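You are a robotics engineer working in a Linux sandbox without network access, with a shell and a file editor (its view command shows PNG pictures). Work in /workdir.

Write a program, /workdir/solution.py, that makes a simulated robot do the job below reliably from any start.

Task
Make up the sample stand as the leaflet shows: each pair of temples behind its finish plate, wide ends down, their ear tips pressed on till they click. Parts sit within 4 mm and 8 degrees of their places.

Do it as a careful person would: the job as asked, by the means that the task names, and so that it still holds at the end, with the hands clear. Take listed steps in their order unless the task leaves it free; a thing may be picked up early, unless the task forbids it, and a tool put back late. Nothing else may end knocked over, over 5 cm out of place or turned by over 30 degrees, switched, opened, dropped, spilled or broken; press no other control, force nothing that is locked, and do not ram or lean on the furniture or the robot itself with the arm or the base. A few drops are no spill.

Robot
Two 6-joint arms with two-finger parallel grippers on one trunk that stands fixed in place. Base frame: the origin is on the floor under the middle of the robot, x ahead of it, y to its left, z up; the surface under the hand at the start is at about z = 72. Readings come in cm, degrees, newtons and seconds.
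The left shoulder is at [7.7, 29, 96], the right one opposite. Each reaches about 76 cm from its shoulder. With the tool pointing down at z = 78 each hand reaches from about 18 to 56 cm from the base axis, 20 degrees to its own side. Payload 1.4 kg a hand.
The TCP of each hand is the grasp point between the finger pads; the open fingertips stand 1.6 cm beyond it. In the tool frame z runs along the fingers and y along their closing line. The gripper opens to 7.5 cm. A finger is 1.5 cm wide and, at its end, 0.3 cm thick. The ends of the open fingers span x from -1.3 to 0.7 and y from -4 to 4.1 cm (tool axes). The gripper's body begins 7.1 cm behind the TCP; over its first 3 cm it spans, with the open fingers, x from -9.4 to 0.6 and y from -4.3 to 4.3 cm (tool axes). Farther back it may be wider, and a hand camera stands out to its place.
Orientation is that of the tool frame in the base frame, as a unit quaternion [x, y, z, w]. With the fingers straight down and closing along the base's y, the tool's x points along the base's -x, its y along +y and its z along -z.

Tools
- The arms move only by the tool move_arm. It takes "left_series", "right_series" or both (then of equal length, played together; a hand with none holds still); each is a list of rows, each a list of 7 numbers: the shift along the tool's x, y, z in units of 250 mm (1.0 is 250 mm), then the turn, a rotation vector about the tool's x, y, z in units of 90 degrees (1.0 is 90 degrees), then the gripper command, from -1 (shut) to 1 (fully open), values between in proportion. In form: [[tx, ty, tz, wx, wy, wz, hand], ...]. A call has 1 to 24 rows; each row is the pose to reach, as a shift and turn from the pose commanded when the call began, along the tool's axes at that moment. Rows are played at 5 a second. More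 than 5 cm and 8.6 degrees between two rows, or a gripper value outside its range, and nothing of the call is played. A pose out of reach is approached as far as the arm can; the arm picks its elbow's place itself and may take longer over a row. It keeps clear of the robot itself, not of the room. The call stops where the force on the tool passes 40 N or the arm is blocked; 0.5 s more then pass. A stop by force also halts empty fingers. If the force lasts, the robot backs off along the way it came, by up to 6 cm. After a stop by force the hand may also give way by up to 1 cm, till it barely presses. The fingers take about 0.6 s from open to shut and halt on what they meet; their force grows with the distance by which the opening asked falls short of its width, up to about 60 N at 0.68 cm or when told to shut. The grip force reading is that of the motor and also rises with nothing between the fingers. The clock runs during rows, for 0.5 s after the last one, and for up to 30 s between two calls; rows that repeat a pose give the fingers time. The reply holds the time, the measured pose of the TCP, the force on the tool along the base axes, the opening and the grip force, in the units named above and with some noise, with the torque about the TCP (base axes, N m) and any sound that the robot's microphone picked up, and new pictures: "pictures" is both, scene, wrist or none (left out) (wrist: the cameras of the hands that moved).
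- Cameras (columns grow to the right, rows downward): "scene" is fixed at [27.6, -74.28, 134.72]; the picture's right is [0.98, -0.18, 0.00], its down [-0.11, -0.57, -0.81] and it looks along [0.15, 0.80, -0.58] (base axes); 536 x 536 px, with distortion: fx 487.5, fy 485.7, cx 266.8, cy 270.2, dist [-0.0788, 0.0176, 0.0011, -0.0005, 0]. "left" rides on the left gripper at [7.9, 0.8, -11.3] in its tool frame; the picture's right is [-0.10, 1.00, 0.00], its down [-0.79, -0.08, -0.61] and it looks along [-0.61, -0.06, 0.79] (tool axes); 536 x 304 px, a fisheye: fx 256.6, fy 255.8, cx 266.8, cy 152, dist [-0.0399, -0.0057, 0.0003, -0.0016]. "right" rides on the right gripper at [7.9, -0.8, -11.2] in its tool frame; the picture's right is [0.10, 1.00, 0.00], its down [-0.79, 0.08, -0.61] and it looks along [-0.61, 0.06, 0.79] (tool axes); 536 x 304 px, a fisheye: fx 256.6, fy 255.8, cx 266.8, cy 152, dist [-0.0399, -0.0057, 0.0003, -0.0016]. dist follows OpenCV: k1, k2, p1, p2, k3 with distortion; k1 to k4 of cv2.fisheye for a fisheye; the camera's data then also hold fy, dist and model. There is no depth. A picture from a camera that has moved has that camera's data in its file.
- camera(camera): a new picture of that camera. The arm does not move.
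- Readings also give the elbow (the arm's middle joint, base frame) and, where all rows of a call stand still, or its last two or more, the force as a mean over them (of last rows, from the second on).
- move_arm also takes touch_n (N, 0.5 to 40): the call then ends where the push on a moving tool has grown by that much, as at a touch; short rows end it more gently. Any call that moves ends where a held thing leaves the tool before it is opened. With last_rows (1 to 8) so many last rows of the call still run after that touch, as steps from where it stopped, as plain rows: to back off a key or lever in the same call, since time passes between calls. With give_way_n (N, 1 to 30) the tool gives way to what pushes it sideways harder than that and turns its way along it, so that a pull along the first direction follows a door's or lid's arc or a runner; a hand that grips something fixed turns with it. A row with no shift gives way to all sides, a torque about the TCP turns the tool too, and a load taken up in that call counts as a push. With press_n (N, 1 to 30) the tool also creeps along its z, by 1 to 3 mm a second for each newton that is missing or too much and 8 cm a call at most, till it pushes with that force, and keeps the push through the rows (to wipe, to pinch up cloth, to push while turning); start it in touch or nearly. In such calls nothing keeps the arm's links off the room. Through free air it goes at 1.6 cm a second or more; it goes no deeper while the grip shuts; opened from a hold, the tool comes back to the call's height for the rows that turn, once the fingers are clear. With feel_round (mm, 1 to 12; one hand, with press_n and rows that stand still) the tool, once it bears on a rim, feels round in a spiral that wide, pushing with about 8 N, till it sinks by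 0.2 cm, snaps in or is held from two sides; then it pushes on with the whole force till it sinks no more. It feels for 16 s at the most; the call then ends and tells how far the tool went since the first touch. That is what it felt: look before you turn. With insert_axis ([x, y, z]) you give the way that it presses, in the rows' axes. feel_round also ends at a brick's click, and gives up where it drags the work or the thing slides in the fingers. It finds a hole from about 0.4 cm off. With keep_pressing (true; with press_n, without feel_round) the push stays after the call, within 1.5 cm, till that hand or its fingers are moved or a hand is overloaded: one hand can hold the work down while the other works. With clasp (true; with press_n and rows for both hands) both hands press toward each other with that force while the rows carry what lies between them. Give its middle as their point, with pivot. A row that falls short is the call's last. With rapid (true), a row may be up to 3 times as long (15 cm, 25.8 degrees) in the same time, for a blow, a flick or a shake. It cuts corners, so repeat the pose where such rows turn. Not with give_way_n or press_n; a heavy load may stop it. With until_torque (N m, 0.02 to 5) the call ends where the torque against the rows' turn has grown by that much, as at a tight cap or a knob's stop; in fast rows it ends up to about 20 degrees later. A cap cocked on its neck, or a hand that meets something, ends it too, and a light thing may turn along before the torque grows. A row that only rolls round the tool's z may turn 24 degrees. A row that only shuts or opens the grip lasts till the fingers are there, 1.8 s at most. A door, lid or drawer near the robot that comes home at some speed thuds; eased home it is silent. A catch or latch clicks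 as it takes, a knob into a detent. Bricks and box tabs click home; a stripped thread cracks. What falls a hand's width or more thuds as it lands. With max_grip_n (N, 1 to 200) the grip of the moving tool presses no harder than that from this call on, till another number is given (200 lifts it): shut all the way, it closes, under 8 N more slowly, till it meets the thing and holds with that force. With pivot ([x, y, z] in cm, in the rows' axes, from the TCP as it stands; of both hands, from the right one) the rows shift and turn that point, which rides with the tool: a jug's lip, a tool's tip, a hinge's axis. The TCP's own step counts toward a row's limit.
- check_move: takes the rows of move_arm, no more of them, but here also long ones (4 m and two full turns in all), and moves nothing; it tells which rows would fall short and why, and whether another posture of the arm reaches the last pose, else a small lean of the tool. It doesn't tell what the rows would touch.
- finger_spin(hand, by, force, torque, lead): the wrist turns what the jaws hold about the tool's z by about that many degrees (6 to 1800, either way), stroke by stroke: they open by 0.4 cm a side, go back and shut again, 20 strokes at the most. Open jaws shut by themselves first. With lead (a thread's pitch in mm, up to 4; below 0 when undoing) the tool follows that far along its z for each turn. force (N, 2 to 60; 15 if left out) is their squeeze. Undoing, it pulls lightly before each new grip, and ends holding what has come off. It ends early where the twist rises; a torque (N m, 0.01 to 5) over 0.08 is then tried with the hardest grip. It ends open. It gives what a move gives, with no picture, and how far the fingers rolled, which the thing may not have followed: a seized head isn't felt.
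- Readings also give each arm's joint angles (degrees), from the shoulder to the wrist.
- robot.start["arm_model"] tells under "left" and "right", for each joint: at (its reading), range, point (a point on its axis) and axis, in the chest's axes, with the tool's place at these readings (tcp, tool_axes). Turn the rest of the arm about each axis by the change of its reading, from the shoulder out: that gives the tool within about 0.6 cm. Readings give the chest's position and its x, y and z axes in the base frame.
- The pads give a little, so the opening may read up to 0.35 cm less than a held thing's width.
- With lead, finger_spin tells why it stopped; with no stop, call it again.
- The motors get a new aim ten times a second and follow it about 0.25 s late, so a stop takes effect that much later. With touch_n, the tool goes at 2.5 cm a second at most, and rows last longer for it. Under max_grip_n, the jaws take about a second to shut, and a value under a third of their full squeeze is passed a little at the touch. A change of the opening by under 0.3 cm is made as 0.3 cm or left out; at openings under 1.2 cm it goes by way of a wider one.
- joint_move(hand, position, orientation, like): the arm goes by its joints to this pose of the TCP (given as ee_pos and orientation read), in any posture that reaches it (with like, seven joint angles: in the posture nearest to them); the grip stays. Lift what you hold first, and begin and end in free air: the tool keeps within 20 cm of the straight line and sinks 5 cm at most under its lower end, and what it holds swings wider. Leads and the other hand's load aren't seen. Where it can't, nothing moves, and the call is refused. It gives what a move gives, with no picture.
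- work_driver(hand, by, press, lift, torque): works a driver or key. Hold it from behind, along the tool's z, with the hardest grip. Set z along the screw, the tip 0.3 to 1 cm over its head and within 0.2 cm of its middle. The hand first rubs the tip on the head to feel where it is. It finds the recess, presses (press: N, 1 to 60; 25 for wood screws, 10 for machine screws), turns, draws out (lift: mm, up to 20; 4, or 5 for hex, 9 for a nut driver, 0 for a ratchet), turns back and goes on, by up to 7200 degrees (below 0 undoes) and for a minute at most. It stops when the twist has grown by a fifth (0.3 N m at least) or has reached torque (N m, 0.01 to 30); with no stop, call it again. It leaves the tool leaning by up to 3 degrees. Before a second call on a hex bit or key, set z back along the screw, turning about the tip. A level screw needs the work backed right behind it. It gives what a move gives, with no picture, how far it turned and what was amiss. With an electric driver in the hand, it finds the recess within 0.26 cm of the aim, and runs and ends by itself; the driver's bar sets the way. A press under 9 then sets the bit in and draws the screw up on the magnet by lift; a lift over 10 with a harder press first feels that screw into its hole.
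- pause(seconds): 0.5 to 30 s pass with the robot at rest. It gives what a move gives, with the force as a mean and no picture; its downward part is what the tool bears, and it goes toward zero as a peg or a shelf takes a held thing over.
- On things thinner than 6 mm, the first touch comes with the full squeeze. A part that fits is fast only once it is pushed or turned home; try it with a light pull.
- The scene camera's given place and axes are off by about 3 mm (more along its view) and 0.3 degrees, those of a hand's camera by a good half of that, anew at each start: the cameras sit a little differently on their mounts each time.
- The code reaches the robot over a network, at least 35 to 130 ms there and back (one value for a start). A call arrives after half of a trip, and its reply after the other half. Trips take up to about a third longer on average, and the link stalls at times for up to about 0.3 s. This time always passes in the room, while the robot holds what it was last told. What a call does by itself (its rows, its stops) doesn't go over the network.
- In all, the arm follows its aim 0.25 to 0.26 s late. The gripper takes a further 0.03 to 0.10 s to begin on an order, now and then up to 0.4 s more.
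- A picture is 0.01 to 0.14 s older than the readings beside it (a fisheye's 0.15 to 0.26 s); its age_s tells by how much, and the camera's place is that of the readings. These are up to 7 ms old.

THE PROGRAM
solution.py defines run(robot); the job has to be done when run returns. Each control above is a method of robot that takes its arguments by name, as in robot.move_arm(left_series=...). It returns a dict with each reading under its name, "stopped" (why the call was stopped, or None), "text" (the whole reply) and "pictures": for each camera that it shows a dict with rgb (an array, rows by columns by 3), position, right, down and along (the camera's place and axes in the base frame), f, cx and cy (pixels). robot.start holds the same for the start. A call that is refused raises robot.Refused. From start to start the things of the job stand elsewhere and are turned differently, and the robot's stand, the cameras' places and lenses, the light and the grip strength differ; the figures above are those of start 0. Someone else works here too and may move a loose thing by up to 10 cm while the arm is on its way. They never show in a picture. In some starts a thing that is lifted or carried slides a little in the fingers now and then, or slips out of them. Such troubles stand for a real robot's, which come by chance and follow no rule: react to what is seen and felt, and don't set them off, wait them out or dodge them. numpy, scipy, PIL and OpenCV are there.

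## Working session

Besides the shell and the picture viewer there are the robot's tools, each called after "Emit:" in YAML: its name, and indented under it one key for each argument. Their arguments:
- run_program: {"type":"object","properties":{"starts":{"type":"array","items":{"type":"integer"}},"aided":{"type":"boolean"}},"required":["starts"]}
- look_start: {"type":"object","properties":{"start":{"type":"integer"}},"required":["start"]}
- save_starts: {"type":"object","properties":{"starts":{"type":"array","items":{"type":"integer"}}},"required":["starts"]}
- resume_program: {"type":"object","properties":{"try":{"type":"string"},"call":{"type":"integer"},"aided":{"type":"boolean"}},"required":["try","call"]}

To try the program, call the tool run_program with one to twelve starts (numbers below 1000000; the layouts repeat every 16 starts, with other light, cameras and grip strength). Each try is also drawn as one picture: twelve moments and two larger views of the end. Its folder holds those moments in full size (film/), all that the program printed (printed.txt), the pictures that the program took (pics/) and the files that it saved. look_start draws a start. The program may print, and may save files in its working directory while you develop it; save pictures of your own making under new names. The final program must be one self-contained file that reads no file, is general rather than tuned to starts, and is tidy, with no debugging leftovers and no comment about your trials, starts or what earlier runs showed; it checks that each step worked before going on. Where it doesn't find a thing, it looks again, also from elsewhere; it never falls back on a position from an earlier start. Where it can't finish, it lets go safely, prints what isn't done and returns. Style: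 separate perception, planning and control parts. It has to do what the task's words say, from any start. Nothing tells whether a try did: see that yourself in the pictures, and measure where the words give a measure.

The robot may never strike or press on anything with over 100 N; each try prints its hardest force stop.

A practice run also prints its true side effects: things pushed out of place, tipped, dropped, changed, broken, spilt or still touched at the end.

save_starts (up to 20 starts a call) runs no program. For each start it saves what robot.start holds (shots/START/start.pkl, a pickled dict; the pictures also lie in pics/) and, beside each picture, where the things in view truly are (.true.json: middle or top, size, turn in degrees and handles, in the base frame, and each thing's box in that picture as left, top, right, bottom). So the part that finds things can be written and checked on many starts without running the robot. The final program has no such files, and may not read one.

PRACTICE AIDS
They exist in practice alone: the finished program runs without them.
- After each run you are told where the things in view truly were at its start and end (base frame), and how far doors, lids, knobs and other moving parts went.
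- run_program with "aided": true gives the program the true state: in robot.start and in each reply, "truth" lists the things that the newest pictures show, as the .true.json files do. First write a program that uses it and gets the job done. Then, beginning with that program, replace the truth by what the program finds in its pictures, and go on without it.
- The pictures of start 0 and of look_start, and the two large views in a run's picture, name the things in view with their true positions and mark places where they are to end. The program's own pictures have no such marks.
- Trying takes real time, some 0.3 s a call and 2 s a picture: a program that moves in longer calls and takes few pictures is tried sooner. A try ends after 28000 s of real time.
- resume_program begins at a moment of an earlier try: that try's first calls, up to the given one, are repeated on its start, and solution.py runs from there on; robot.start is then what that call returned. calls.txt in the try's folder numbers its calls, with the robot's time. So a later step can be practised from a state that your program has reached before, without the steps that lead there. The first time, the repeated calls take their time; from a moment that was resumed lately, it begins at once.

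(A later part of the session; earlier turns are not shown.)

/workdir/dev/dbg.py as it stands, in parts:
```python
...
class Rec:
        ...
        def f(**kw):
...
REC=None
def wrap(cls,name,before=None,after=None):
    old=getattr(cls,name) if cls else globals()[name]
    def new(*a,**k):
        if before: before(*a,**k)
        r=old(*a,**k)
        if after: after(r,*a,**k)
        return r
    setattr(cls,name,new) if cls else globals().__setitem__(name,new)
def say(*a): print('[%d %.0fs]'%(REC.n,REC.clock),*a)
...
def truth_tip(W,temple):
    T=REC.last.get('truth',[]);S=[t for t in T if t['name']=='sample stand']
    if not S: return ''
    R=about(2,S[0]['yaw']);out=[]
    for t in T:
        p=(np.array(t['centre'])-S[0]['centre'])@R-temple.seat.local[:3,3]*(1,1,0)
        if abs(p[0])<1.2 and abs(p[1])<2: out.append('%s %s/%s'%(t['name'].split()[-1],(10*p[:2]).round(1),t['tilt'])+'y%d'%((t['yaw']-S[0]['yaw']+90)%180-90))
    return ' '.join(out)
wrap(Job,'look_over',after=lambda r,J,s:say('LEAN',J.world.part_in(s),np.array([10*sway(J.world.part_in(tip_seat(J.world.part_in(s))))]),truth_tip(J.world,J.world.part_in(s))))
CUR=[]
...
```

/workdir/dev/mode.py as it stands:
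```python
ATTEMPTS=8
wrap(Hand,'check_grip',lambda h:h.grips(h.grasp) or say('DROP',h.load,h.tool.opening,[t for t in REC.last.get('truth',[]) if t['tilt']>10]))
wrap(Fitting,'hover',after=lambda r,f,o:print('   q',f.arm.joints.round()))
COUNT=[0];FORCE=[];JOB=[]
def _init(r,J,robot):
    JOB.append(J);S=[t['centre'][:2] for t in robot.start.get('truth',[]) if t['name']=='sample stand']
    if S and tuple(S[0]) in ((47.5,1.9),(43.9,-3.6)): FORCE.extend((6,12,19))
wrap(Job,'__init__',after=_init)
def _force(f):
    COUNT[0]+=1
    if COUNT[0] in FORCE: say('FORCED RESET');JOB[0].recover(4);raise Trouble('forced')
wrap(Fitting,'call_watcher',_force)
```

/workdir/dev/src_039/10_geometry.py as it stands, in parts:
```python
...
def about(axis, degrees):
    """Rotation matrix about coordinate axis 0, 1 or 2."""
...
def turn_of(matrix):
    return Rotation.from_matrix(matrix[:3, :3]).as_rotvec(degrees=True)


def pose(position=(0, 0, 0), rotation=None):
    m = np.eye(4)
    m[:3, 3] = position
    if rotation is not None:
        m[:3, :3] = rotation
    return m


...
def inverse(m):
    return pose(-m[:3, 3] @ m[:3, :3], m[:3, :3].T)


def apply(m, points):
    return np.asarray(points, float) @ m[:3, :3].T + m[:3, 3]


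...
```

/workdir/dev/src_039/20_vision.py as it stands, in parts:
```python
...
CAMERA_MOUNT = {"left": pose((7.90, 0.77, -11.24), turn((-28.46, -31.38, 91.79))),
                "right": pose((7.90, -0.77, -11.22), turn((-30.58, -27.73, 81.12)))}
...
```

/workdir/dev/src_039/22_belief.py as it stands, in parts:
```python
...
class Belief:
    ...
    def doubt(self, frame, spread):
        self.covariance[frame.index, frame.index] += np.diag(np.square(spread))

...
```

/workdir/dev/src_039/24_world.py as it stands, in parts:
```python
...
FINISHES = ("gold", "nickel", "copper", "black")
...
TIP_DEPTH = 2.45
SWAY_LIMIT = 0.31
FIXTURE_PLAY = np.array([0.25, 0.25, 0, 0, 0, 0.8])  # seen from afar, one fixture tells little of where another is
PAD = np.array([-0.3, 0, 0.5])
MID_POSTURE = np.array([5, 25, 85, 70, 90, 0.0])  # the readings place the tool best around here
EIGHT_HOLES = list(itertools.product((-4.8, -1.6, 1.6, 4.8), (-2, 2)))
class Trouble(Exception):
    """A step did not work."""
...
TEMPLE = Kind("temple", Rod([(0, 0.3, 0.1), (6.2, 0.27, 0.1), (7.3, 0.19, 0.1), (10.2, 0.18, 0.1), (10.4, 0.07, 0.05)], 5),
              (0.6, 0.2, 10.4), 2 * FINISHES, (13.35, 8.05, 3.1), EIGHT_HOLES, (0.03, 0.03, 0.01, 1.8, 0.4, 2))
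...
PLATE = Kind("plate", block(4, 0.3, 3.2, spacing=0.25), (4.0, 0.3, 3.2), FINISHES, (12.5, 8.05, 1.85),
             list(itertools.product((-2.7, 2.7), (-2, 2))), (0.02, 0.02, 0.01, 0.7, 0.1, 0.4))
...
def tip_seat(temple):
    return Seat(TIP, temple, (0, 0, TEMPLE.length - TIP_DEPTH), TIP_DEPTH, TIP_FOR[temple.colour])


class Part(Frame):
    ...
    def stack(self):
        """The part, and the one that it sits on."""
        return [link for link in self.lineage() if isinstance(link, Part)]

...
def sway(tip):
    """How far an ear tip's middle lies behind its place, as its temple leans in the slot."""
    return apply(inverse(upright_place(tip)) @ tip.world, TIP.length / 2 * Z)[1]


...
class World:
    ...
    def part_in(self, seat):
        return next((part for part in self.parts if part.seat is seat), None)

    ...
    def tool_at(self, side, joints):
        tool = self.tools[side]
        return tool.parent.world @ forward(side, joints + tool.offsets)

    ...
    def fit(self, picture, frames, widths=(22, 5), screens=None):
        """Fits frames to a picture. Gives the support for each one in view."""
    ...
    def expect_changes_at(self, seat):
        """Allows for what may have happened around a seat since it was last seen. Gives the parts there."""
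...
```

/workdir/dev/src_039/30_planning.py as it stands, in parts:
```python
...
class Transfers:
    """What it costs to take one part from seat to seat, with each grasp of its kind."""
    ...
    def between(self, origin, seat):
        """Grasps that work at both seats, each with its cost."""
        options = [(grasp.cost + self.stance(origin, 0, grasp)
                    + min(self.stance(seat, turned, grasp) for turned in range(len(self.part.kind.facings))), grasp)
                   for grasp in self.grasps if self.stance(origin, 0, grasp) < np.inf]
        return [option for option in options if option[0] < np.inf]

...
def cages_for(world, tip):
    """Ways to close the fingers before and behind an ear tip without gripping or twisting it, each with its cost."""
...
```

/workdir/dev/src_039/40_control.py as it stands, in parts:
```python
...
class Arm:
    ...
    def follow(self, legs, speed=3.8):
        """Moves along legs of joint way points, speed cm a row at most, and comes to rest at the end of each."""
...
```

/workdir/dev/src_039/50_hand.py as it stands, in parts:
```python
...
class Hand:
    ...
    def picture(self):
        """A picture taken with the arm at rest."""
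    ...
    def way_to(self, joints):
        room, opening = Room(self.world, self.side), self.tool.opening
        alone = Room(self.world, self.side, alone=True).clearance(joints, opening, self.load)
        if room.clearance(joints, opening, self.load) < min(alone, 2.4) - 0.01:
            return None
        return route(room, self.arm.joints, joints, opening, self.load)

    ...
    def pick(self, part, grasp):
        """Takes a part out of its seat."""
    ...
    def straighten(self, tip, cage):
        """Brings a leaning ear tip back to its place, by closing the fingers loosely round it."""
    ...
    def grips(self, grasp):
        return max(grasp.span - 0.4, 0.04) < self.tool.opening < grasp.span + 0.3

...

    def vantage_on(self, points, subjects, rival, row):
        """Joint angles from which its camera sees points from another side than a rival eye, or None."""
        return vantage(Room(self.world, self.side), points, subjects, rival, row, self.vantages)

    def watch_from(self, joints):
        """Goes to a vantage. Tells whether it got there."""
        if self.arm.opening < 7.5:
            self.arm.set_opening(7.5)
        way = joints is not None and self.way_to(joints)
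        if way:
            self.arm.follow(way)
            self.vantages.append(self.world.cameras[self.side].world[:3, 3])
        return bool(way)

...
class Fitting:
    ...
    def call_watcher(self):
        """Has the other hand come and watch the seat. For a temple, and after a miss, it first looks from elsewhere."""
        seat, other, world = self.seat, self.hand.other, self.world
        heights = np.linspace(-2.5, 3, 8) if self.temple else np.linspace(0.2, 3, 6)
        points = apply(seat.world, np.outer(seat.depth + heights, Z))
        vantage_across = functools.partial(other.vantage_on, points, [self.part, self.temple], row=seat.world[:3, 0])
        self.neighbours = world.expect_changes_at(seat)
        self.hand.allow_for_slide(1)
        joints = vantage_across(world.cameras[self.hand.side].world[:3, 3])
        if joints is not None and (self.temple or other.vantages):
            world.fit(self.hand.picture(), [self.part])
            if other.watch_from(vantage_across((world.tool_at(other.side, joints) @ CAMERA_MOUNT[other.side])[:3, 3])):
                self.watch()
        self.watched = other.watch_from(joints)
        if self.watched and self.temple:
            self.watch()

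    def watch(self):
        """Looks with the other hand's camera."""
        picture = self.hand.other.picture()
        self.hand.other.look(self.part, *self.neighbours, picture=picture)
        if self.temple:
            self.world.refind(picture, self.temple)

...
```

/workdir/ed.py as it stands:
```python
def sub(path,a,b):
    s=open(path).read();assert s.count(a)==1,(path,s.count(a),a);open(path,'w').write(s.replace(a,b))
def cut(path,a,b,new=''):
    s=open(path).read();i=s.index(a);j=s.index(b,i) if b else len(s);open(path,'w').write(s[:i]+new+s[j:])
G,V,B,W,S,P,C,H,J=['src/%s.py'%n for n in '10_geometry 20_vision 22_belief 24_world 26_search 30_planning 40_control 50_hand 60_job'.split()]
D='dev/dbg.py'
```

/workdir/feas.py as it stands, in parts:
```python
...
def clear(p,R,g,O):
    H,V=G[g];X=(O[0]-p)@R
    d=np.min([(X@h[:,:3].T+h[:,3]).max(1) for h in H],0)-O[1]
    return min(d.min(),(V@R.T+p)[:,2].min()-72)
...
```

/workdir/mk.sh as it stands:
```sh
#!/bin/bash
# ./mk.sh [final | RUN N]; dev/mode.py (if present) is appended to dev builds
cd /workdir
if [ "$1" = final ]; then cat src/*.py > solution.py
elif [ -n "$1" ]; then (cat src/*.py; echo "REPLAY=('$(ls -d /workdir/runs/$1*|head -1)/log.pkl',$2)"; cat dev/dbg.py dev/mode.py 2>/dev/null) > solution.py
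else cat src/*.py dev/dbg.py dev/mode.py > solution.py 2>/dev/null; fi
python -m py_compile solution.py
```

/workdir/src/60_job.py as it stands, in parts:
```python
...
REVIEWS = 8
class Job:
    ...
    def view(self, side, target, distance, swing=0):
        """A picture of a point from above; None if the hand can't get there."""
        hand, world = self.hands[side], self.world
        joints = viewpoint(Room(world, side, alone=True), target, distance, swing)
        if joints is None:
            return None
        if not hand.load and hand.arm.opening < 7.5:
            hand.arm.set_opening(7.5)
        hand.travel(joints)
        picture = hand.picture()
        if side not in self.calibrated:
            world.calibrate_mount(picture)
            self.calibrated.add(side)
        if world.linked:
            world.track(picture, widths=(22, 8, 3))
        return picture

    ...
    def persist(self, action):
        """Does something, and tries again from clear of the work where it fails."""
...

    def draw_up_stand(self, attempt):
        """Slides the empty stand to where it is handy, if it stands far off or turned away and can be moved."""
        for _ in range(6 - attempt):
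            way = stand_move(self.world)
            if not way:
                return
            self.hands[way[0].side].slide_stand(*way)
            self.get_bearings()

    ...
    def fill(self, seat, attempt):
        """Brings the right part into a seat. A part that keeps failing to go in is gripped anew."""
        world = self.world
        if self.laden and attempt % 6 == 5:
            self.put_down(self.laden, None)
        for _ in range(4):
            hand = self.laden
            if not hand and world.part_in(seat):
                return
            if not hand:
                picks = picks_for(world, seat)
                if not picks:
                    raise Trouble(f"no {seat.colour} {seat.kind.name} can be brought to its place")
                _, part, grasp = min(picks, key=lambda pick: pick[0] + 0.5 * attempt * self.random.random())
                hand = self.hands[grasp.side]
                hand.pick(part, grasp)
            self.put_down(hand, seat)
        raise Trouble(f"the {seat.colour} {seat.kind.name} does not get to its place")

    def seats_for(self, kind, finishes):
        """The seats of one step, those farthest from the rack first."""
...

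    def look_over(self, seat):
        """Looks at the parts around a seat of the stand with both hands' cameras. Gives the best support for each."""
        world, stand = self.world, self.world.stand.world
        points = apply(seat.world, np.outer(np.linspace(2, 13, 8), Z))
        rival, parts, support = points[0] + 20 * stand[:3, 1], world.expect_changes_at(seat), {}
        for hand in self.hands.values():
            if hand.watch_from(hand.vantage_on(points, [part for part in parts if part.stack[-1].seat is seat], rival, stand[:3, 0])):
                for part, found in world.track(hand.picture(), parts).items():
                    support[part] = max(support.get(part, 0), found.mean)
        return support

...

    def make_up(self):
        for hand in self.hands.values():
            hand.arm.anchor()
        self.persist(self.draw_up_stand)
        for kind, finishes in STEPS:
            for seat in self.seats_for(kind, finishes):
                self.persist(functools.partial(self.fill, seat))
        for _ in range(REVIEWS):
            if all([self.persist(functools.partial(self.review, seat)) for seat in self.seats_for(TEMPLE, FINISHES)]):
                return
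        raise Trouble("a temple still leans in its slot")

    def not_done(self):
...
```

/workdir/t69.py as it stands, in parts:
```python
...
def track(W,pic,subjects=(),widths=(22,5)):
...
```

```bash
cd /workdir && cat /tmp/c.txt; cat > /tmp/e.py <<'E'
from ed import *
cut(J,'    def look_over(self, seat):','    def make_up(self):','''    def look_over(self, seat, height, attempt):
        """Looks with both hands' cameras at what stands in a seat of the stand, up to a height."""
        world, stand = self.world, self.world.stand.world
        points, parts = apply(seat.world, np.outer(np.linspace(seat.depth, height, 8), Z)), world.expect_changes_at(seat)
        subjects, support = [part for part in parts if part.stack[-1].seat is seat], {}
        if seat.kind is PLATE:
            world.belief.doubt(*subjects, PLATE_LEAN)
        for hand in self.hands.values():
            if not attempt:
                hand.vantages.clear()
            if hand.watch_from(hand.vantage_on(points, subjects, points[0] + 20 * stand[:3, 1], stand[:3, 0])):
                for part, found in world.track(hand.picture(), parts).items():
                    support[part] = max(support.get(part, 0), found.mean)
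        for part in subjects:
            if support.get(part, 1) < 0.1:
                raise Trouble(f"the {part} is not to be seen in the stand")

    def review_plate(self, seat, attempt):
        """Looks at a plate, and puts it in anew if it leans too far in its slot. Tells whether it stood well."""
        self.fill(seat, attempt)
        self.look_over(seat, PLATE.length, attempt)
        plate = self.world.part_in(seat)
        if abs(turn_of(plate.local)[0]) < PLATE_LEAN_LIMIT:
            return True
        options = Transfers(self.world, plate).between(seat, seat)
        if options:
            grasp = self.choose(options, attempt)[1]
            self.hands[grasp.side].pick(plate, grasp)
            self.fill(seat, attempt)
        return False

    def review_temple(self, seat, attempt):
        """Looks at a finished temple, and straightens it if it leans too far in its slot. Tells whether it stood well."""
        self.look_over(seat, 13, attempt)
        tip = self.world.part_in(tip_seat(self.world.part_in(seat)))
        if abs(sway(tip)) < SWAY_LIMIT:
            return True
        options = cages_for(self.world, tip)
        if options:
            cage = self.choose(options, attempt)[1]
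            self.hands[cage.side].straighten(tip, cage)
        return False

''')
sub(J,'''        for _ in range(REVIEWS):
            if all([self.persist(functools.partial(self.review, seat)) for seat in self.seats_for(TEMPLE, FINISHES)]):
                return
        raise Trouble("a temple still leans in its slot")''','''        for _ in range(REVIEWS):
            if all([self.persist(functools.partial(review, seat))
                    for kind, review in ((PLATE, self.review_plate), (TEMPLE, self.review_temple)) for seat in self.seats_for(kind, FINISHES)]):
                return
        raise Trouble("a part still leans in its slot")''')
sub(J,'''                _, part, grasp = min(picks, key=lambda pick: pick[0] + 0.5 * attempt * self.random.random())''','''                _, part, grasp = self.choose(picks, attempt)''')
sub(J,'''    def draw_up_stand(self, attempt):''','''    def choose(self, options, attempt):
        """The cheapest of options that begin with their cost; chance has more of a say with each attempt."""
        return min(options, key=lambda option: option[0] + 0.5 * attempt * self.random.random())

    def draw_up_stand(self, attempt):''')
sub(W,'SWAY_LIMIT = 0.31\n','SWAY_LIMIT = 0.31\nPLATE_LEAN = (0, 0.03, 0, 4, 0, 0)  # how a plate may have come to rest in its slot\nPLATE_LEAN_LIMIT = 4.8\n')
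sub(H,'''        way = joints is not None and self.way_to(joints)
        if way:
            self.arm.follow(way)
            self.vantages.append(self.world.cameras[self.side].world[:3, 3])
        return bool(way)''','''        if joints is None:
            return False
        self.vantages.append(self.eye_at(joints))
        way = self.way_to(joints)
        if way:
            self.arm.follow(way)
        return bool(way)''')
sub(H,'''    def vantage_on(self''','''    def eye_at(self, joints):
        return (self.world.tool_at(self.side, joints) @ CAMERA_MOUNT[self.side])[:3, 3]

    def vantage_on(self''')
sub(H,'''        joints = vantage_across(world.cameras[self.hand.side].world[:3, 3])
        if joints is not None and (self.temple or other.vantages):
            world.fit(self.hand.picture(), [self.part])
            if other.watch_from(vantage_across((world.tool_at(other.side, joints) @ CAMERA_MOUNT[other.side])[:3, 3])):
                self.watch()
        self.watched = other.watch_from(joints)
        if self.watched and self.temple:
            self.watch()
''','''        eye = self.hand.eye_at(self.arm.joints)
        joints = vantage_across(eye)
        if joints is not None and (self.temple or other.vantages):
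            world.fit(self.hand.picture(), [self.part])
            self.watched = other.watch_from(vantage_across(other.eye_at(joints)))
            if self.watched:
                self.watch()
        if other.watch_from(joints) or other.watch_from(vantage_across(eye)):
            self.watched = True
            if self.temple:
                self.watch()
''')
sub(D,'''wrap(Job,'look_over',after=lambda r,J,s:say('LEAN',J.world.part_in(s),np.array([10*sway(J.world.part_in(tip_seat(J.world.part_in(s))))]),truth_tip(J.world,J.world.part_in(s))))''',
'''wrap(Job,'look_over',after=lambda r,J,s,*a:say('LEAN',J.world.part_in(s),np.array([turn_of(J.world.part_in(s).local)[0] if s.kind is PLATE else 10*sway(J.world.part_in(tip_seat(J.world.part_in(s))))]),truth_tip(J.world,J.world.part_in(s))))''')
E
PYTHONPATH=. python /tmp/e.py && cat > dev/mode_plate.py <<'E'
ATTEMPTS=6;REVIEWS=3
STEPS=STEPS[-1:]
Job.review_temple=lambda J,s,a:True
wrap(Hand,'check_grip',lambda h:h.grips(h.grasp) or say('DROP',h.load,h.tool.opening,[t for t in REC.last.get('truth',[]) if t['tilt']>10]))
DONE=set()
def _tilt(f):
    if f.seat.colour in ('nickel','black') and f.seat.colour==f.part.colour and f.part not in DONE:
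        DONE.add(f.part);say('FORCED TILT');c=pose(1.6*Z)
        f.part.local=f.part.local@c@pose(rotation=about(0,9 if len(DONE)%2 else -9))@inverse(c)
wrap(Fitting,'push_home',_tilt)
E
cp dev/mode_plate.py dev/mode.py && ./mk.sh && cat sim.py | head -60
```

```text
"""kinematic dry run with perfect perception: python sim.py layout..."""
import os;os.environ['OMP_NUM_THREADS']='1';os.environ['OPENBLAS_NUM_THREADS']='1'
import glob,sys,pickle,time
for _f in sorted(glob.glob('/workdir/src/*.py'))+['/workdir/dev/layouts.py']: exec(compile(open(_f).read(),_f,'exec'))
np.set_printoptions(precision=2,suppress=True,linewidth=200)
TEM=[('gold',-1.6,2),('gold',1.6,-2),('nickel',-4.8,-2),('nickel',4.8,2),('copper',4.8,-2),('copper',-4.8,2),('black',1.6,2),('black',-1.6,-2)]
TIPS=[('brown',-1.6,-2),('brown',1.6,2),('blue',-4.8,2),('blue',4.8,-2),('green',-4.8,-2),('green',-1.6,2),('red',1.6,-2),('red',4.8,2)]
PLA=[('gold',-2.7,2),('nickel',-2.7,-2),('copper',2.7,2),('black',2.7,-2)]
def from_layout(W,lay):
    P=lambda k:pose((*lay[k][:2],72),about(2,lay[k][2]))
    for f,k,tab in((W.stand,'stand',0),(W.racks[TEMPLE],'temple',TEM),(W.racks[TIP],'tip',TIPS),(W.racks[PLATE],'plate',PLA)):
        f.local=P(k);f.found=f.known=True
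        for p in W.contents(f): p.colour=[n for n,x,y in tab if abs(x-p.local[0,3])+abs(y-p.local[1,3])<.1][0]
    W.leaflet.found=True;W.leaflet.local=pose((max(lay['stand'][0]+14.5,lay['plate'][0]+8),lay['stand'][1]-3,72),about(2,-84))
    if lay['stand'][2]>0: W.leaflet.local[0,3]=max(lay['stand'][0]+21,65)
class Fake:
    class Refused(Exception): pass
    def __init__(s):
        s.q={h:np.array([10,15,85,80,90,10.]) for h in SIDES};s.cmd={h:forward(h,s.q[h]) for h in s.q};s.w={h:7.5 for h in s.q};s.t=0;s.start=s.reply()
    def reply(s):
        r=dict(stopped=None,text='',pictures={},clock=s.t)
        for h,q in s.q.items():
            T=forward(h,q);r[h+'_ee_pos']=T[:3,3].tolist();r[h+'_orientation']=Rotation.from_matrix(T[:3,:3]).as_quat().tolist();r[h+'_joint angles']=np.insert(q,2,0).tolist()
            r[h+'_grip_width']=max(s.w[h],.3)
        return r
    def move_arm(s,**kw):
        for h in s.q:
            rows=kw.get(h+'_series')
            if not rows: continue
            assert len(rows)<=24;base=s.cmd[h]
            for r in rows:
                T=base@pose(np.array(r[:3])*25,turn(np.array(r[3:6])*90));d=inverse(s.cmd[h])@T
                assert np.linalg.norm(d[:3,3])<=5 and np.linalg.norm(turn_of(d))<=8.6 and -1<=r[6]<=1
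                s.cmd[h]=T;a=joints_for(h,T);s.w[h]=(r[6]+1)*3.75;s.t+=.2
                if a is None: print('short');continue
                s.q[h]=a+SAG
        s.t+=.5;return s.reply()
    def joint_move(s,hand,position,orientation,like=None):
        s.cmd[hand]=pose(position,Rotation.from_quat(orientation).as_matrix());return s.reply()
Hand.look=lambda s,*a,**k:None;LAG=LAG*1e-3;LAG_PER_LEVER*=0;LARGEST_PULSE*=0;Hand.grips=lambda s,g:True;Fitting.press_on=lambda s,*a:None;Job.get_bearings=lambda s:None
def _sl(h,g,p):
    print("slide",h.side,g.span,len(p),p[-1][:2,3],heading(p[-1]));h.world.stand.local=p[-1]
Hand.slide_stand=_sl
_pf=picks_for;OUT=[]
def picks_for(W,seat):
    r=_pf(W,seat)
    if r: OUT.append('%s%s%d/%d/%d:%.1f'%(r[0][1].colour[:2],r[0][2].side[0].upper(),r[0][2].yaw,r[0][2].pitch,r[0][2].depth,r[0][0]))
    return r
_d=Fitting.dip
def d(f):
    OUT[-1]+='|%d'%f.arm.joints[2];_d(f);return True
Fitting.dip=d
_w=Hand.watch_from
def w(h,*a):
    r=_w(h,*a)
    if not r: OUT[-1]+='!V'
    return r
Hand.watch_from=w;World.fit=World.refind=lambda *a:0;Hand.picture=lambda s:None;World.track=lambda s,*a,**k:{}
if os.environ.get('LEAN'): sway=lambda p:1
Hand.expect=lambda *a,**k:0
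```

```bash
cd /workdir; sleep 100; cat /tmp/c.txt; (timeout 500 python sim.py 0 > /tmp/sim0.txt 2>&1 &)
```

```text
(no output)
```

Emit:
run_program:
  starts: [48,51,55,73,59,92,95,86]
  aided: true

```text
start 48: the program ran to its end; ended at 449 s after 299 calls; force stops 0; side effects: none; picture: runs/040_start48/film.png
truly, at the start (base frame, cm): sample stand middle [53.5, 2.6, 73.9], turned -85.0 degrees; gold finish plate middle [60.9, -21.5, 74.8], turned -84.0 degrees; gold temple middle [45.3, 30.0, 78.4], turned -67.0 degrees; gold temple middle [42.9, 25.5, 78.4], turned -67.0 degrees; nickel finish plate middle [56.9, -21.9, 74.8], turned -84.0 degrees; nickel temple middle [40.7, 31.5, 78.4], turned -67.0 degrees; nickel temple middle [47.8, 24.1, 78.4], turned -67.0 degrees; copper finish plate middle [61.4, -26.9, 74.8], turned -84.0 degrees; copper temple middle [44.1, 22.5, 78.4], turned -67.0 degrees; copper temple middle [44.1, 32.9, 78.4], turned -67.0 degrees; black finish plate middle [57.5, -27.3, 74.8], turned -84.0 degrees; black temple middle [46.6, 27.1, 78.4], turned -67.0 degrees; black temple middle [42.0, 28.6, 78.4], turned -67.0 degrees; brown ear tip middle [35.4, -23.6, 76.0], turned -56.0 degrees; brown ear tip middle [40.5, -24.0, 76.0], turned -56.0 degrees; blue ear tip middle [36.9, -18.7, 76.0], turned -56.0 degrees
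truly, at the end (base frame, cm): sample stand middle [53.5, 2.6, 73.9], turned -85.0 degrees; gold finish plate middle [50.0, 13.2, 75.6], turned -86.0 degrees; gold temple middle [45.3, 30.0, 78.4], turned -67.0 degrees; gold temple middle [42.9, 25.5, 78.4], turned -67.0 degrees; nickel finish plate middle [50.6, 6.0, 75.6], turned -85.0 degrees; nickel temple middle [40.7, 31.5, 78.4], turned -67.0 degrees; nickel temple middle [47.8, 24.1, 78.4], turned -67.0 degrees; copper finish plate middle [51.2, -1.2, 75.6], turned -84.0 degrees; copper temple middle [44.1, 22.5, 78.4], turned -67.0 degrees; copper temple middle [44.1, 32.9, 78.4], turned -67.0 degrees; black finish plate middle [51.8, -8.4, 75.6], turned -84.0 degrees; black temple middle [46.6, 27.1, 78.4], turned -67.0 degrees; black temple middle [42.0, 28.6, 78.4], turned -67.0 degrees; brown ear tip middle [35.4, -23.6, 76.0], turned -56.0 degrees; brown ear tip middle [40.5, -24.0, 76.0], turned -56.0 degrees; blue ear tip middle [36.9, -18.7, 76.0], turned -56.0 degrees

start 51: the program ran to its end; ended at 516 s after 335 calls; force stops 0; side effects: none; picture: runs/040_start51/film.png
truly, at the start (base frame, cm): sample stand middle [52.1, 5.8, 73.9], turned -90.0 degrees; gold finish plate middle [56.8, -17.2, 74.8], turned -114.0 degrees; gold temple middle [51.2, 33.4, 78.4], turned -85.0 degrees; gold temple middle [47.5, 29.9, 78.4], turned -85.0 degrees; nickel finish plate middle [53.1, -15.5, 74.8], turned -114.0 degrees; nickel temple middle [47.4, 36.3, 78.4], turned -85.0 degrees; nickel temple middle [51.8, 27.0, 78.4], turned -85.0 degrees; copper finish plate middle [54.5, -22.1, 74.8], turned -114.0 degrees; copper temple middle [47.8, 26.7, 78.4], turned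 -85.0 degrees; copper temple middle [51.0, 36.6, 78.4], turned -85.0 degrees; black finish plate middle [50.9, -20.4, 74.8], turned -114.0 degrees; black temple middle [51.5, 30.2, 78.4], turned -85.0 degrees; black temple middle [47.6, 33.1, 78.4], turned -85.0 degrees; brown ear tip middle [39.0, -17.2, 76.0], turned -98.0 degrees; brown ear tip middle [42.5, -21.0, 76.0], turned -98.0 degrees; blue ear tip middle [43.4, -14.6, 76.0], turned -98.0 degrees
truly, at the end (base frame, cm): sample stand middle [52.1, 5.8, 73.9], turned -90.0 degrees; gold finish plate middle [49.4, 16.5, 75.6], turned -91.0 degrees; gold temple middle [51.2, 33.4, 78.4], turned -85.0 degrees; gold temple middle [47.5, 29.9, 78.4], turned -85.0 degrees; nickel finish plate middle [49.5, 9.4, 75.6], turned -90.0 degrees; nickel temple middle [47.4, 36.3, 78.4], turned -85.0 degrees; nickel temple middle [51.8, 27.0, 78.4], turned -85.0 degrees; copper finish plate middle [49.5, 2.1, 75.6], turned -90.0 degrees; copper temple middle [47.8, 26.7, 78.4], turned -85.0 degrees; copper temple middle [51.0, 36.6, 78.4], turned -85.0 degrees; black finish plate middle [49.5, -5.1, 75.6], turned -90.0 degrees; black temple middle [51.5, 30.2, 78.4], turned -85.0 degrees; black temple middle [47.6, 33.1, 78.4], turned -85.0 degrees; brown ear tip middle [39.0, -17.2, 76.0], turned -98.0 degrees; brown ear tip middle [42.5, -21.0, 76.0], turned -98.0 degrees; blue ear tip middle [43.4, -14.6, 76.0], turned -98.0 degrees

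start 55: the program ran to its end; ended at 496 s after 270 calls; force stops 0; side effects: none; picture: runs/040_start55/film.png
truly, at the start (base frame, cm): sample stand middle [61.1, 1.8, 73.9], turned -89.0 degrees; gold finish plate middle [63.3, -20.2, 74.8], turned -73.0 degrees; gold temple middle [43.8, 28.3, 78.4], turned -93.0 degrees; gold temple middle [39.6, 25.3, 78.4], turned -93.0 degrees; nickel finish plate middle [59.5, -21.4, 74.8], turned -73.0 degrees; nickel temple middle [40.3, 31.6, 78.4], turned -93.0 degrees; nickel temple middle [43.5, 21.9, 78.4], turned -93.0 degrees; copper finish plate middle [64.8, -25.4, 74.8], turned -73.0 degrees; copper temple middle [39.5, 22.1, 78.4], turned -93.0 degrees; copper temple middle [44.0, 31.5, 78.4], turned -93.0 degrees; black finish plate middle [61.0, -26.6, 74.8], turned -73.0 degrees; black temple middle [43.6, 25.1, 78.4], turned -93.0 degrees; black temple middle [40.2, 28.4, 78.4], turned -93.0 degrees; brown ear tip middle [47.6, -11.0, 76.0], turned -95.0 degrees; brown ear tip middle [51.3, -14.5, 76.0], turned -95.0 degrees; blue ear tip middle [51.9, -8.1, 76.0], turned -95.0 degrees
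truly, at the end (base frame, cm): sample stand middle [61.5, 16.8, 73.9], turned -100.0 degrees; gold finish plate middle [63.3, -20.3, 74.8], turned -73.0 degrees; gold temple middle [43.8, 28.3, 78.4], turned -93.0 degrees; gold temple middle [39.6, 25.3, 78.4], turned -93.0 degrees; nickel finish plate middle [59.4, -21.4, 74.8], turned -73.0 degrees; nickel temple middle [40.3, 31.6, 78.4], turned -93.0 degrees; nickel temple middle [43.5, 21.9, 78.4], turned -93.0 degrees; copper finish plate middle [64.8, -25.4, 74.8], turned -73.0 degrees; copper temple middle [39.5, 22.1, 78.4], turned -93.0 degrees; copper temple middle [44.0, 31.5, 78.4], turned -93.0 degrees; black finish plate middle [61.0, -26.6, 74.8], turned -73.0 degrees; black temple middle [43.6, 25.1, 78.4], turned -93.0 degrees; black temple middle [40.2, 28.4, 78.4], turned -93.0 degrees; brown ear tip middle [47.6, -11.0, 76.0], turned -95.0 degrees; brown ear tip middle [51.3, -14.5, 76.0], turned -95.0 degrees; blue ear tip middle [51.9, -8.1, 76.0], turned -95.0 degrees
Giving up: too many attempts failed
Not done: gold temple, gold temple, gold plate, nickel temple, nickel temple, nickel plate, copper temple, copper temple, copper plate, black temple, black temple, black plate, blue ear tip, green ear tip, red ear tip, brown ear tip, brown ear tip, red ear tip, green ear tip, blue ear tip, the final check

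start 73: the program ran to its end; ended at 793 s after 496 calls; force stops 0; side effects: none; picture: runs/040_start73/film.png
truly, at the start (base frame, cm): sample stand middle [51.6, 12.2, 73.9], turned 52.0 degrees; gold finish plate middle [64.5, -9.6, 74.8], turned -77.0 degrees; gold temple middle [59.8, 37.8, 78.4], turned -104.0 degrees; gold temple middle [55.1, 35.6, 78.4], turned -104.0 degrees; nickel finish plate middle [60.6, -10.5, 74.8], turned -77.0 degrees; nickel temple middle [57.0, 41.7, 78.4], turned -104.0 degrees; nickel temple middle [58.2, 31.5, 78.4], turned -104.0 degrees; copper finish plate middle [65.7, -14.9, 74.8], turned -77.0 degrees; copper temple middle [54.4, 32.5, 78.4], turned -104.0 degrees; copper temple middle [60.5, 40.9, 78.4], turned -104.0 degrees; black finish plate middle [61.8, -15.8, 74.8], turned -77.0 degrees; black temple middle [59.0, 34.6, 78.4], turned -104.0 degrees; black temple middle [56.2, 38.6, 78.4], turned -104.0 degrees; brown ear tip middle [44.9, -10.5, 76.0], turned -103.0 degrees; brown ear tip middle [48.1, -14.5, 76.0], turned -103.0 degrees; blue ear tip middle [49.5, -8.3, 76.0], turned -103.0 degrees
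truly, at the end (base frame, cm): sample stand middle [46.4, 13.3, 73.9], turned -93.0 degrees; gold finish plate middle [44.3, 24.2, 75.6], turned -93.0 degrees; nickel finish plate middle [44.0, 16.9, 75.6], turned -93.0 degrees; nickel temple middle [57.0, 41.7, 78.4], turned -104.0 degrees; copper finish plate middle [43.8, 9.8, 75.6], turned -93.0 degrees; copper temple middle [60.5, 40.9, 78.4], turned -104.0 degrees; black finish plate middle [43.3, 2.6, 75.6], turned -92.0 degrees; black temple middle [56.2, 38.6, 78.4], turned -104.0 degrees; brown ear tip middle [44.9, -10.5, 76.0], turned -103.0 degrees; brown ear tip middle [48.1, -14.5, 76.0], turned -103.0 degrees; blue ear tip middle [49.5, -8.3, 76.0], turned -103.0 degrees; blue ear tip middle [43.5, -16.8, 76.0], turned -103.0 degrees; green ear tip middle [45.6, -7.4, 76.0], turned -103.0 degrees; green ear tip middle [48.8, -11.4, 76.0], turned -103.0 degrees; red ear tip middle [47.4, -17.7, 76.0], turned -103.0 degrees; red ear tip middle [44.2, -13.7, 76.0], turned -103.0 degrees

start 59: the program ran to its end; ended at 461 s after 274 calls; force stops 0; side effects: none; picture: runs/040_start59/film.png
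truly, at the start (base frame, cm): sample stand middle [43.9, -3.6, 73.9], turned -83.0 degrees; gold finish plate middle [48.1, -26.6, 74.8], turned -92.0 degrees; gold temple middle [40.4, 24.3, 78.4], turned -101.0 degrees; gold temple middle [35.9, 21.9, 78.4], turned -101.0 degrees; nickel finish plate middle [44.1, -26.5, 74.8], turned -92.0 degrees; nickel temple middle [37.5, 28.1, 78.4], turned -101.0 degrees; nickel temple middle [39.2, 18.0, 78.4], turned -101.0 degrees; copper finish plate middle [47.9, -32.0, 74.8], turned -92.0 degrees; copper temple middle [35.3, 18.7, 78.4], turned -101.0 degrees; copper temple middle [41.0, 27.4, 78.4], turned -101.0 degrees; black finish plate middle [43.9, -31.9, 74.8], turned -92.0 degrees; black temple middle [39.8, 21.1, 78.4], turned -101.0 degrees; black temple middle [36.9, 25.0, 78.4], turned -101.0 degrees; brown ear tip middle [25.8, -18.4, 76.0], turned -61.0 degrees; brown ear tip middle [30.8, -19.2, 76.0], turned -61.0 degrees; blue ear tip middle [27.7, -13.6, 76.0], turned -61.0 degrees
truly, at the end (base frame, cm): sample stand middle [43.9, -3.6, 73.9], turned -83.0 degrees; gold finish plate middle [40.1, 6.7, 75.6], turned -84.0 degrees; nickel finish plate middle [40.9, -0.4, 75.6], turned -83.0 degrees; nickel temple middle [39.2, 18.0, 78.4], turned -101.0 degrees; copper finish plate middle [41.7, -7.5, 75.6], turned -83.0 degrees; copper temple middle [35.3, 18.7, 78.4], turned -101.0 degrees; black finish plate middle [42.6, -14.7, 75.6], turned -83.0 degrees; black temple middle [39.8, 21.1, 78.4], turned -101.0 degrees; brown ear tip middle [25.8, -18.4, 76.0], turned -61.0 degrees; brown ear tip middle [30.8, -19.2, 76.0], turned -61.0 degrees; blue ear tip middle [27.7, -13.6, 76.0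], turned -61.0 degrees; blue ear tip middle [28.9, -23.9, 76.0], turned -61.0 degrees; green ear tip middle [24.2, -15.6, 76.0], turned -61.0 degrees; green ear tip middle [29.3, -16.4, 76.0], turned -61.0 degrees; red ear tip middle [32.4, -22.0, 76.0], turned -61.0 degrees; red ear tip middle [27.3, -21.2, 76.0], turned -61.0 degrees

start 92: the program ran to its end; ended at 382 s after 237 calls; force stops 0; side effects: none; picture: runs/040_start92/film.png
truly, at the start (base frame, cm): sample stand middle [53.0, 3.5, 73.9], turned -85.0 degrees; gold finish plate middle [61.3, -20.7, 74.8], turned -90.0 degrees; gold temple middle [41.9, 26.7, 78.4], turned -96.0 degrees; gold temple middle [37.6, 24.0, 78.4], turned -96.0 degrees; nickel finish plate middle [57.3, -20.7, 74.8], turned -90.0 degrees; nickel temple middle [38.6, 30.3, 78.4], turned -96.0 degrees; nickel temple middle [41.2, 20.3, 78.4], turned -96.0 degrees; copper finish plate middle [61.3, -26.1, 74.8], turned -90.0 degrees; copper temple middle [37.2, 20.8, 78.4], turned -96.0 degrees; copper temple middle [42.3, 29.9, 78.4], turned -96.0 degrees; black finish plate middle [57.3, -26.1, 74.8], turned -90.0 degrees; black temple middle [41.6, 23.5, 78.4], turned -96.0 degrees; black temple middle [38.3, 27.1, 78.4], turned -96.0 degrees; brown ear tip middle [44.1, -21.9, 76.0], turned -86.0 degrees; brown ear tip middle [48.3, -24.8, 76.0], turned -86.0 degrees; blue ear tip middle [47.8, -18.5, 76.0], turned -86.0 degrees
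truly, at the end (base frame, cm): sample stand middle [53.0, 3.5, 73.9], turned -85.0 degrees; gold finish plate middle [49.4, 14.0, 75.6], turned -85.0 degrees; gold temple middle [41.9, 26.7, 78.4], turned -96.0 degrees; gold temple middle [37.6, 24.0, 78.4], turned -96.0 degrees; nickel finish plate middle [50.0, 6.9, 75.6], turned -85.0 degrees; nickel temple middle [38.6, 30.3, 78.4], turned -96.0 degrees; nickel temple middle [41.2, 20.3, 78.4], turned -96.0 degrees; copper finish plate middle [50.7, -0.3, 75.6], turned -85.0 degrees; copper temple middle [37.2, 20.8, 78.4], turned -96.0 degrees; copper temple middle [42.3, 29.9, 78.4], turned -96.0 degrees; black finish plate middle [51.2, -7.5, 75.6], turned -85.0 degrees; black temple middle [41.6, 23.5, 78.4], turned -96.0 degrees; black temple middle [38.3, 27.1, 78.4], turned -96.0 degrees; brown ear tip middle [44.1, -21.9, 76.0], turned -86.0 degrees; brown ear tip middle [48.3, -24.8, 76.0], turned -86.0 degrees; blue ear tip middle [47.8, -18.5, 76.0], turned -86.0 degrees

start 95: the program ran to its end; ended at 678 s after 429 calls; force stops 0; side effects: none; picture: runs/040_start95/film.png
truly, at the start (base frame, cm): sample stand middle [63.7, 2.1, 73.9], turned -93.0 degrees; gold finish plate middle [62.7, -20.1, 74.8], turned -102.0 degrees; gold temple middle [55.1, 29.2, 78.4], turned -83.0 degrees; gold temple middle [51.6, 25.5, 78.4], turned -83.0 degrees; nickel finish plate middle [58.8, -19.2, 74.8], turned -102.0 degrees; nickel temple middle [51.1, 31.9, 78.4], turned -83.0 degrees; nickel temple middle [55.9, 22.8, 78.4], turned -83.0 degrees; copper finish plate middle [61.6, -25.3, 74.8], turned -102.0 degrees; copper temple middle [52.0, 22.3, 78.4], turned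 -83.0 degrees; copper temple middle [54.8, 32.3, 78.4], turned -83.0 degrees; black finish plate middle [57.7, -24.5, 74.8], turned -102.0 degrees; black temple middle [55.5, 26.0, 78.4], turned -83.0 degrees; black temple middle [51.5, 28.7, 78.4], turned -83.0 degrees; brown ear tip middle [42.3, -18.8, 76.0], turned -95.0 degrees; brown ear tip middle [46.0, -22.4, 76.0], turned -95.0 degrees; blue ear tip middle [46.6, -16.0, 76.0], turned -95.0 degrees
truly, at the end (base frame, cm): sample stand middle [47.8, 3.0, 73.9], turned -91.0 degrees; gold finish plate middle [45.5, 13.8, 75.6], turned -91.0 degrees; gold temple middle [55.1, 29.2, 78.4], turned -83.0 degrees; gold temple middle [51.6, 25.5, 78.4], turned -83.0 degrees; nickel finish plate middle [45.3, 6.7, 75.6], turned -92.0 degrees; nickel temple middle [51.1, 31.9, 78.4], turned -83.0 degrees; nickel temple middle [55.9, 22.8, 78.4], turned -83.0 degrees; copper finish plate middle [45.1, -0.6, 75.6], turned -91.0 degrees; copper temple middle [52.0, 22.3, 78.4], turned -83.0 degrees; copper temple middle [54.8, 32.3, 78.4], turned -83.0 degrees; black finish plate middle [45.0, -7.8, 75.6], turned -91.0 degrees; black temple middle [55.5, 26.0, 78.4], turned -83.0 degrees; black temple middle [51.5, 28.7, 78.4], turned -83.0 degrees; brown ear tip middle [42.3, -18.8, 76.0], turned -95.0 degrees; brown ear tip middle [46.0, -22.4, 76.0], turned -95.0 degrees; blue ear tip middle [46.6, -16.0, 76.0], turned -95.0 degrees

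start 86: the program ran to its end; ended at 569 s after 340 calls; force stops 0; side effects: none; picture: runs/040_start86/film.png
truly, at the start (base frame, cm): sample stand middle [41.4, 1.5, 73.9], turned 163.0 degrees; gold finish plate middle [53.1, -15.8, 74.8], turned -90.0 degrees; gold temple middle [51.1, 25.8, 78.4], turned -94.0 degrees; gold temple middle [46.9, 22.8, 78.4], turned -94.0 degrees; nickel finish plate middle [49.1, -15.8, 74.8], turned -90.0 degrees; nickel temple middle [47.7, 29.2, 78.4], turned -94.0 degrees; nickel temple middle [50.7, 19.4, 78.4], turned -94.0 degrees; copper finish plate middle [53.1, -21.2, 74.8], turned -90.0 degrees; copper temple middle [46.7, 19.6, 78.4], turned -94.0 degrees; copper temple middle [51.3, 29.0, 78.4], turned -94.0 degrees; black finish plate middle [49.1, -21.2, 74.8], turned -90.0 degrees; black temple middle [50.9, 22.6, 78.4], turned -94.0 degrees; black temple middle [47.5, 26.0, 78.4], turned -94.0 degrees; brown ear tip middle [35.3, -16.1, 76.0], turned -78.0 degrees; brown ear tip middle [39.9, -18.4, 76.0], turned -78.0 degrees; blue ear tip middle [38.5, -12.2, 76.0], turned -78.0 degrees
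truly, at the end (base frame, cm): sample stand middle [38.1, 8.2, 73.9], turned -86.0 degrees; gold finish plate middle [34.8, 18.7, 75.6], turned -87.0 degrees; gold temple middle [51.1, 25.8, 78.4], turned -94.0 degrees; gold temple middle [46.9, 22.8, 78.4], turned -94.0 degrees; nickel finish plate middle [35.3, 11.5, 75.6], turned -86.0 degrees; nickel temple middle [47.7, 29.2, 78.4], turned -94.0 degrees; nickel temple middle [50.7, 19.4, 78.4], turned -94.0 degrees; copper finish plate middle [35.8, 4.4, 75.6], turned -86.0 degrees; copper temple middle [46.7, 19.6, 78.4], turned -94.0 degrees; copper temple middle [51.3, 29.0, 78.4], turned -94.0 degrees; black finish plate middle [36.3, -2.8, 75.6], turned -87.0 degrees; black temple middle [50.9, 22.6, 78.4], turned -94.0 degrees; black temple middle [47.5, 26.0, 78.4], turned -94.0 degrees; brown ear tip middle [35.3, -16.1, 76.0], turned -78.0 degrees; brown ear tip middle [39.9, -18.4, 76.0], turned -78.0 degrees; blue ear tip middle [38.5, -12.2, 76.0], turned -78.0 degrees
```

```bash
cd /workdir; cat /tmp/c.txt; tail -3 /tmp/sim0.txt | cut -c1-300; grep -E "SLIDE|Trying|locate|Giving" runs/040_start55/dev.txt | cut -c1-200; for r in 48 51 73 59 92 95 86; do echo == $r; grep -E "FORCED|LEAN|Trying|DROP|SLIDE" runs/040_start$r/dev.txt | sed -E 's/\[[0-9]+ [0-9]+s\] //; s/ plate//g' | cut -c1-60 | tr '\n' ';'; echo; done
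```

```text
039_start111
   gold plate true 0 *r0(4.0)35/42 r1(0.9)51/51 r-1(1.0)54/61 r-0(1.3)58/61 r1(1.6)40/61 r2(1.5)37/42 r-1(3.4)32/8 r-0(2.3)38/13 r-0(1.3)45/61 r-0(1.2)46/61 r0(1.5)50/31 l1(1.4)81/7 r1(1.5)46/61 r0(1.1)56/61 r0(1.1)57/61 r1(1.1)48/61
   nickel plate true 0 *r0(0.7)35/61 r-1(1.0)48/61 r-1(1.0)43/61 l0(0.9)64/47 r-0(1.3)30/61 r0(1.1)31/61 r-0(1.1)29/61 r-0(1.5)21/28 l1(0.9)57/35 r-1(1.6)33/35 r-0(1.1)33/61 r-0(1.0)32/61 r-0(1.0)30/61 l1(1.0)45/61 r0(1.2)41/61 r0(0.9)44/61
   copper plate true 0 *r1(1.1)58/52 r1(1.0)54/61 l1(1.1)53/61 r0(1.0)51/61 r0(0.9)63/61 r0(0.9)61/61 r-0(0.9)66/61 l0(0.9)63/61 r-1(1.5)67/25 r-0(0.9)66/61 r-0(0.8)67/61 r-0(0.8)64/61 l1(1.1)61/61 r0(1.0)53/61 r0(0.9)75/41 r0(0.8)75/40
   black plate true 0 *r1(1.0)52/52 l1(1.7)16/29 r-0(0.8)44/61 r1(0.9)29/55 r0(0.9)28/57 r-0(0.8)34/61 l-1(1.3)24/61 r0(1.0)38/61 r1(1.1)41/14 r1(1.1)44/13 r-0(0.8)53/36 l-1(1.4)32/61 r-0(0.9)39/61 l-1(1.5)36/61 r-1(0.8)56/46 l-1(1.6)34/61
FAIL a part still leans in its slot
0 cpu 66 sim 678 niL90/40/4:1.7|74 niL90/32/2:1.8|68 goL90/28/2:1.4|70 goL90/28/2:1.5|76 blL90/60/5:3.6|52 blL90/52/2:6.6|52 coL90/52/5:1.8|71 coL90/44/5:1.9|70 brL0/44/2:3.8|56 brR90/56/2:4.4|46 blR90/56/2:2.8|63 blR90/48/2:2.8|58 grR90/48/2:2.4|70 grR90/40/2:2.3|63 reR90/36/2:1.8|63 reR90/36/2:1.8
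[4 4s] locate left stand False 
[4 4s] locate left temple rack False 
[4 4s] locate left ear tip rack True [  47.15  -13.96 -101.6 ]
[4 4s] locate left plate rack False 
[4 4s] locate left leaflet True [ 70.9    8.08 -96.25]
[7 19s] locate right stand True [ 60.83   1.8  -86.81]
[7 19s] locate right temple rack False 
[7 19s] locate right ear tip rack True [ 49.25 -13.55 -96.53]
[7 19s] locate right plate rack True [ 61.78 -24.6  -74.39]
[7 19s] locate right leaflet False 
[9 30s] locate left temple rack True [ 42.27  26.29 -93.72]
[20 53s] SLIDE STAND left 3.0 [-0.   -3.22  4.09] 15 [ 61.21   1.25 -89.67] [ 56.21  15.25 -99.67]
[60 115s] locate left stand True [  56.7    14.22 -101.2 ]
Trying again: the stand is not where it was
[95 198s] locate left stand True [ 61.65  16.44 -99.51]
Trying again: the right hand does not reach that far
Trying again: the right hand does not reach that far
Trying again: the right hand does not reach that far
[149 292s] locate left stand False 
[149 292s] locate left temple rack False 
[149 292s] locate left ear tip rack True [  47.06  -13.87 -101.73]
[149 292s] locate left plate rack False 
[149 292s] locate left leaflet True [ 73.95  10.22 -98.21]
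[152 306s] locate right stand False 
[152 306s] locate right temple rack False 
[152 306s] locate right ear tip rack True [ 49.49 -13.22 -97.89]
[152 306s] locate right plate rack True [ 61.93 -24.68 -75.52]
[152 306s] locate right leaflet False 
[154 316s] locate left stand False 
[154 316s] locate left temple rack True [ 41.83  26.38 -91.77]
[156 321s] locate right stand False 
[158 326s] locate left stand True [ 61.53  16.59 -99.3 ]
Trying again: the right hand does not reach that far
Trying again: the right hand does not reach that far
Giving up: too many attempts failed
== 48
FORCED TILT;FORCED TILT;LEAN gold [-0.68] [-0.6  0.4]/0y-1;LEAN nickel [0.92] [-0.4  0.1]/0y0;LEAN copper [-1.72] [-0.1 -0.2]/0y1;LEAN black [6.5] [ 0.  -1.5]/8y0;LEAN gold [-0.37] [-0.6  0.4]/0y-1;LEAN nickel [0.78] [-0.4  0.1]/0y0;LEAN copper [0.08] [-0.1 -0.2]/0y1;LEAN black [-1.2] [ 0.1 -0.5]/0y1;
== 51
FORCED TILT;Trying again: the nickel is not to be seen where it should b;FORCED TILT;LEAN gold [-0.23] [ 1. -1.]/0y-1;LEAN nickel [0.04] [-0. -0.]/0y0;LEAN copper [-1.13] [ 1. -0.]/0y0;LEAN black [7.07] [ 1. -1.]/8y0;LEAN gold [-0.23] [ 1. -1.]/0y-1;LEAN nickel [-0.34] [-0. -0.]/0y0;LEAN copper [-0.58] [ 1. -0.]/0y0;LEAN black [0.07] [ 1. -0.]/0y0;
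== 73
SLIDE STAND left 5.2 [0.25 2.6  4.49] 30 [51.51 12.57 52.52];FORCED TILT;FORCED TILT;LEAN gold [-0.12] [ 0.2 -0.7]/0y0;LEAN nickel [1.05] [1.3 0.1]/0y0;LEAN copper [-7.65] [1.3 1.9]/8y0;LEAN black [6.89] [ 0.6 -1.4]/8y0;LEAN gold [-0.25] [ 0.2 -0.7]/0y0;LEAN nickel [0.11] [1.3 0.1]/0y0;LEAN copper [-4.53] [0.3 1.9]/4y0;LEAN black [-0.84] [0.5 0.6]/0y1;
== 59
FORCED TILT;FORCED TILT;LEAN gold [-0.26] [1.1 0.8]/0y-1;LEAN nickel [0.36] [0.6 0.1]/0y0;LEAN copper [0.15] [ 0.  -0.6]/0y0;LEAN black [7.81] [ 0.3 -2.4]/8y0;LEAN gold [-0.12] [1.1 0.8]/0y-1;LEAN nickel [1.07] [0.6 0.1]/0y0;LEAN copper [-0.2] [ 0.  -0.6]/0y0;LEAN black [0.49] [ 0.6 -0.4]/0y0;
== 92
FORCED TILT;FORCED TILT;LEAN gold [0.5] [ 0.3 -0.7]/0y0;LEAN nickel [0.95] [-0.5 -0.9]/0y0;LEAN copper [-0.5] [-0.1 -0.2]/0y0;LEAN black [4.59] [ 0.  -1.5]/6y0;
== 95
SLIDE STAND left 3.0 [-0.   -3.22  4.09] 17 [ 63.86   2.29 -;FORCED TILT;Trying again: the nickel is not to be seen where it should b;FORCED TILT;LEAN gold [-0.7] [0.4 1.1]/0y0;LEAN nickel [-0.14] [-0.6  0.4]/0y-1;LEAN copper [4.56] [ 0.5 -1.4]/5y0;LEAN black [6.76] [ 0.5 -1.1]/7y0;LEAN gold [-1.18] [0.4 1.1]/0y0;LEAN nickel [0.16] [-0.6  0.4]/0y-1;LEAN copper [5.49] [ 0.5 -1.4]/6y0;LEAN black [0.32] [ 0.5 -0.1]/0y0;LEAN gold [-0.71] [0.4 1.1]/0y0;LEAN nickel [-0.03] [-0.6  0.4]/0y-1;LEAN copper [0.4] [ 0.5 -0.4]/0y0;LEAN black [-0.42] [ 0.5 -0.1]/0y0;
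== 86
SLIDE STAND right 5.2 [0.1  2.6  4.51] 25 [ 41.86   1.64 163;FORCED TILT;FORCED TILT;LEAN gold [-0.09] [1.  0.4]/0y-1;LEAN nickel [-6.89] [0.3 2.4]/8y0;LEAN copper [-0.22] [0.3 0.4]/0y0;LEAN black [5.93] [ 0.3 -1.6]/8y0;LEAN gold [-0.05] [1.  0.4]/0y-1;LEAN nickel [0.] [1.1 0.4]/0y0;LEAN copper [-0.02] [0.3 0.4]/0y0;LEAN black [0.29] [0.5 0.4]/0y-1;
```

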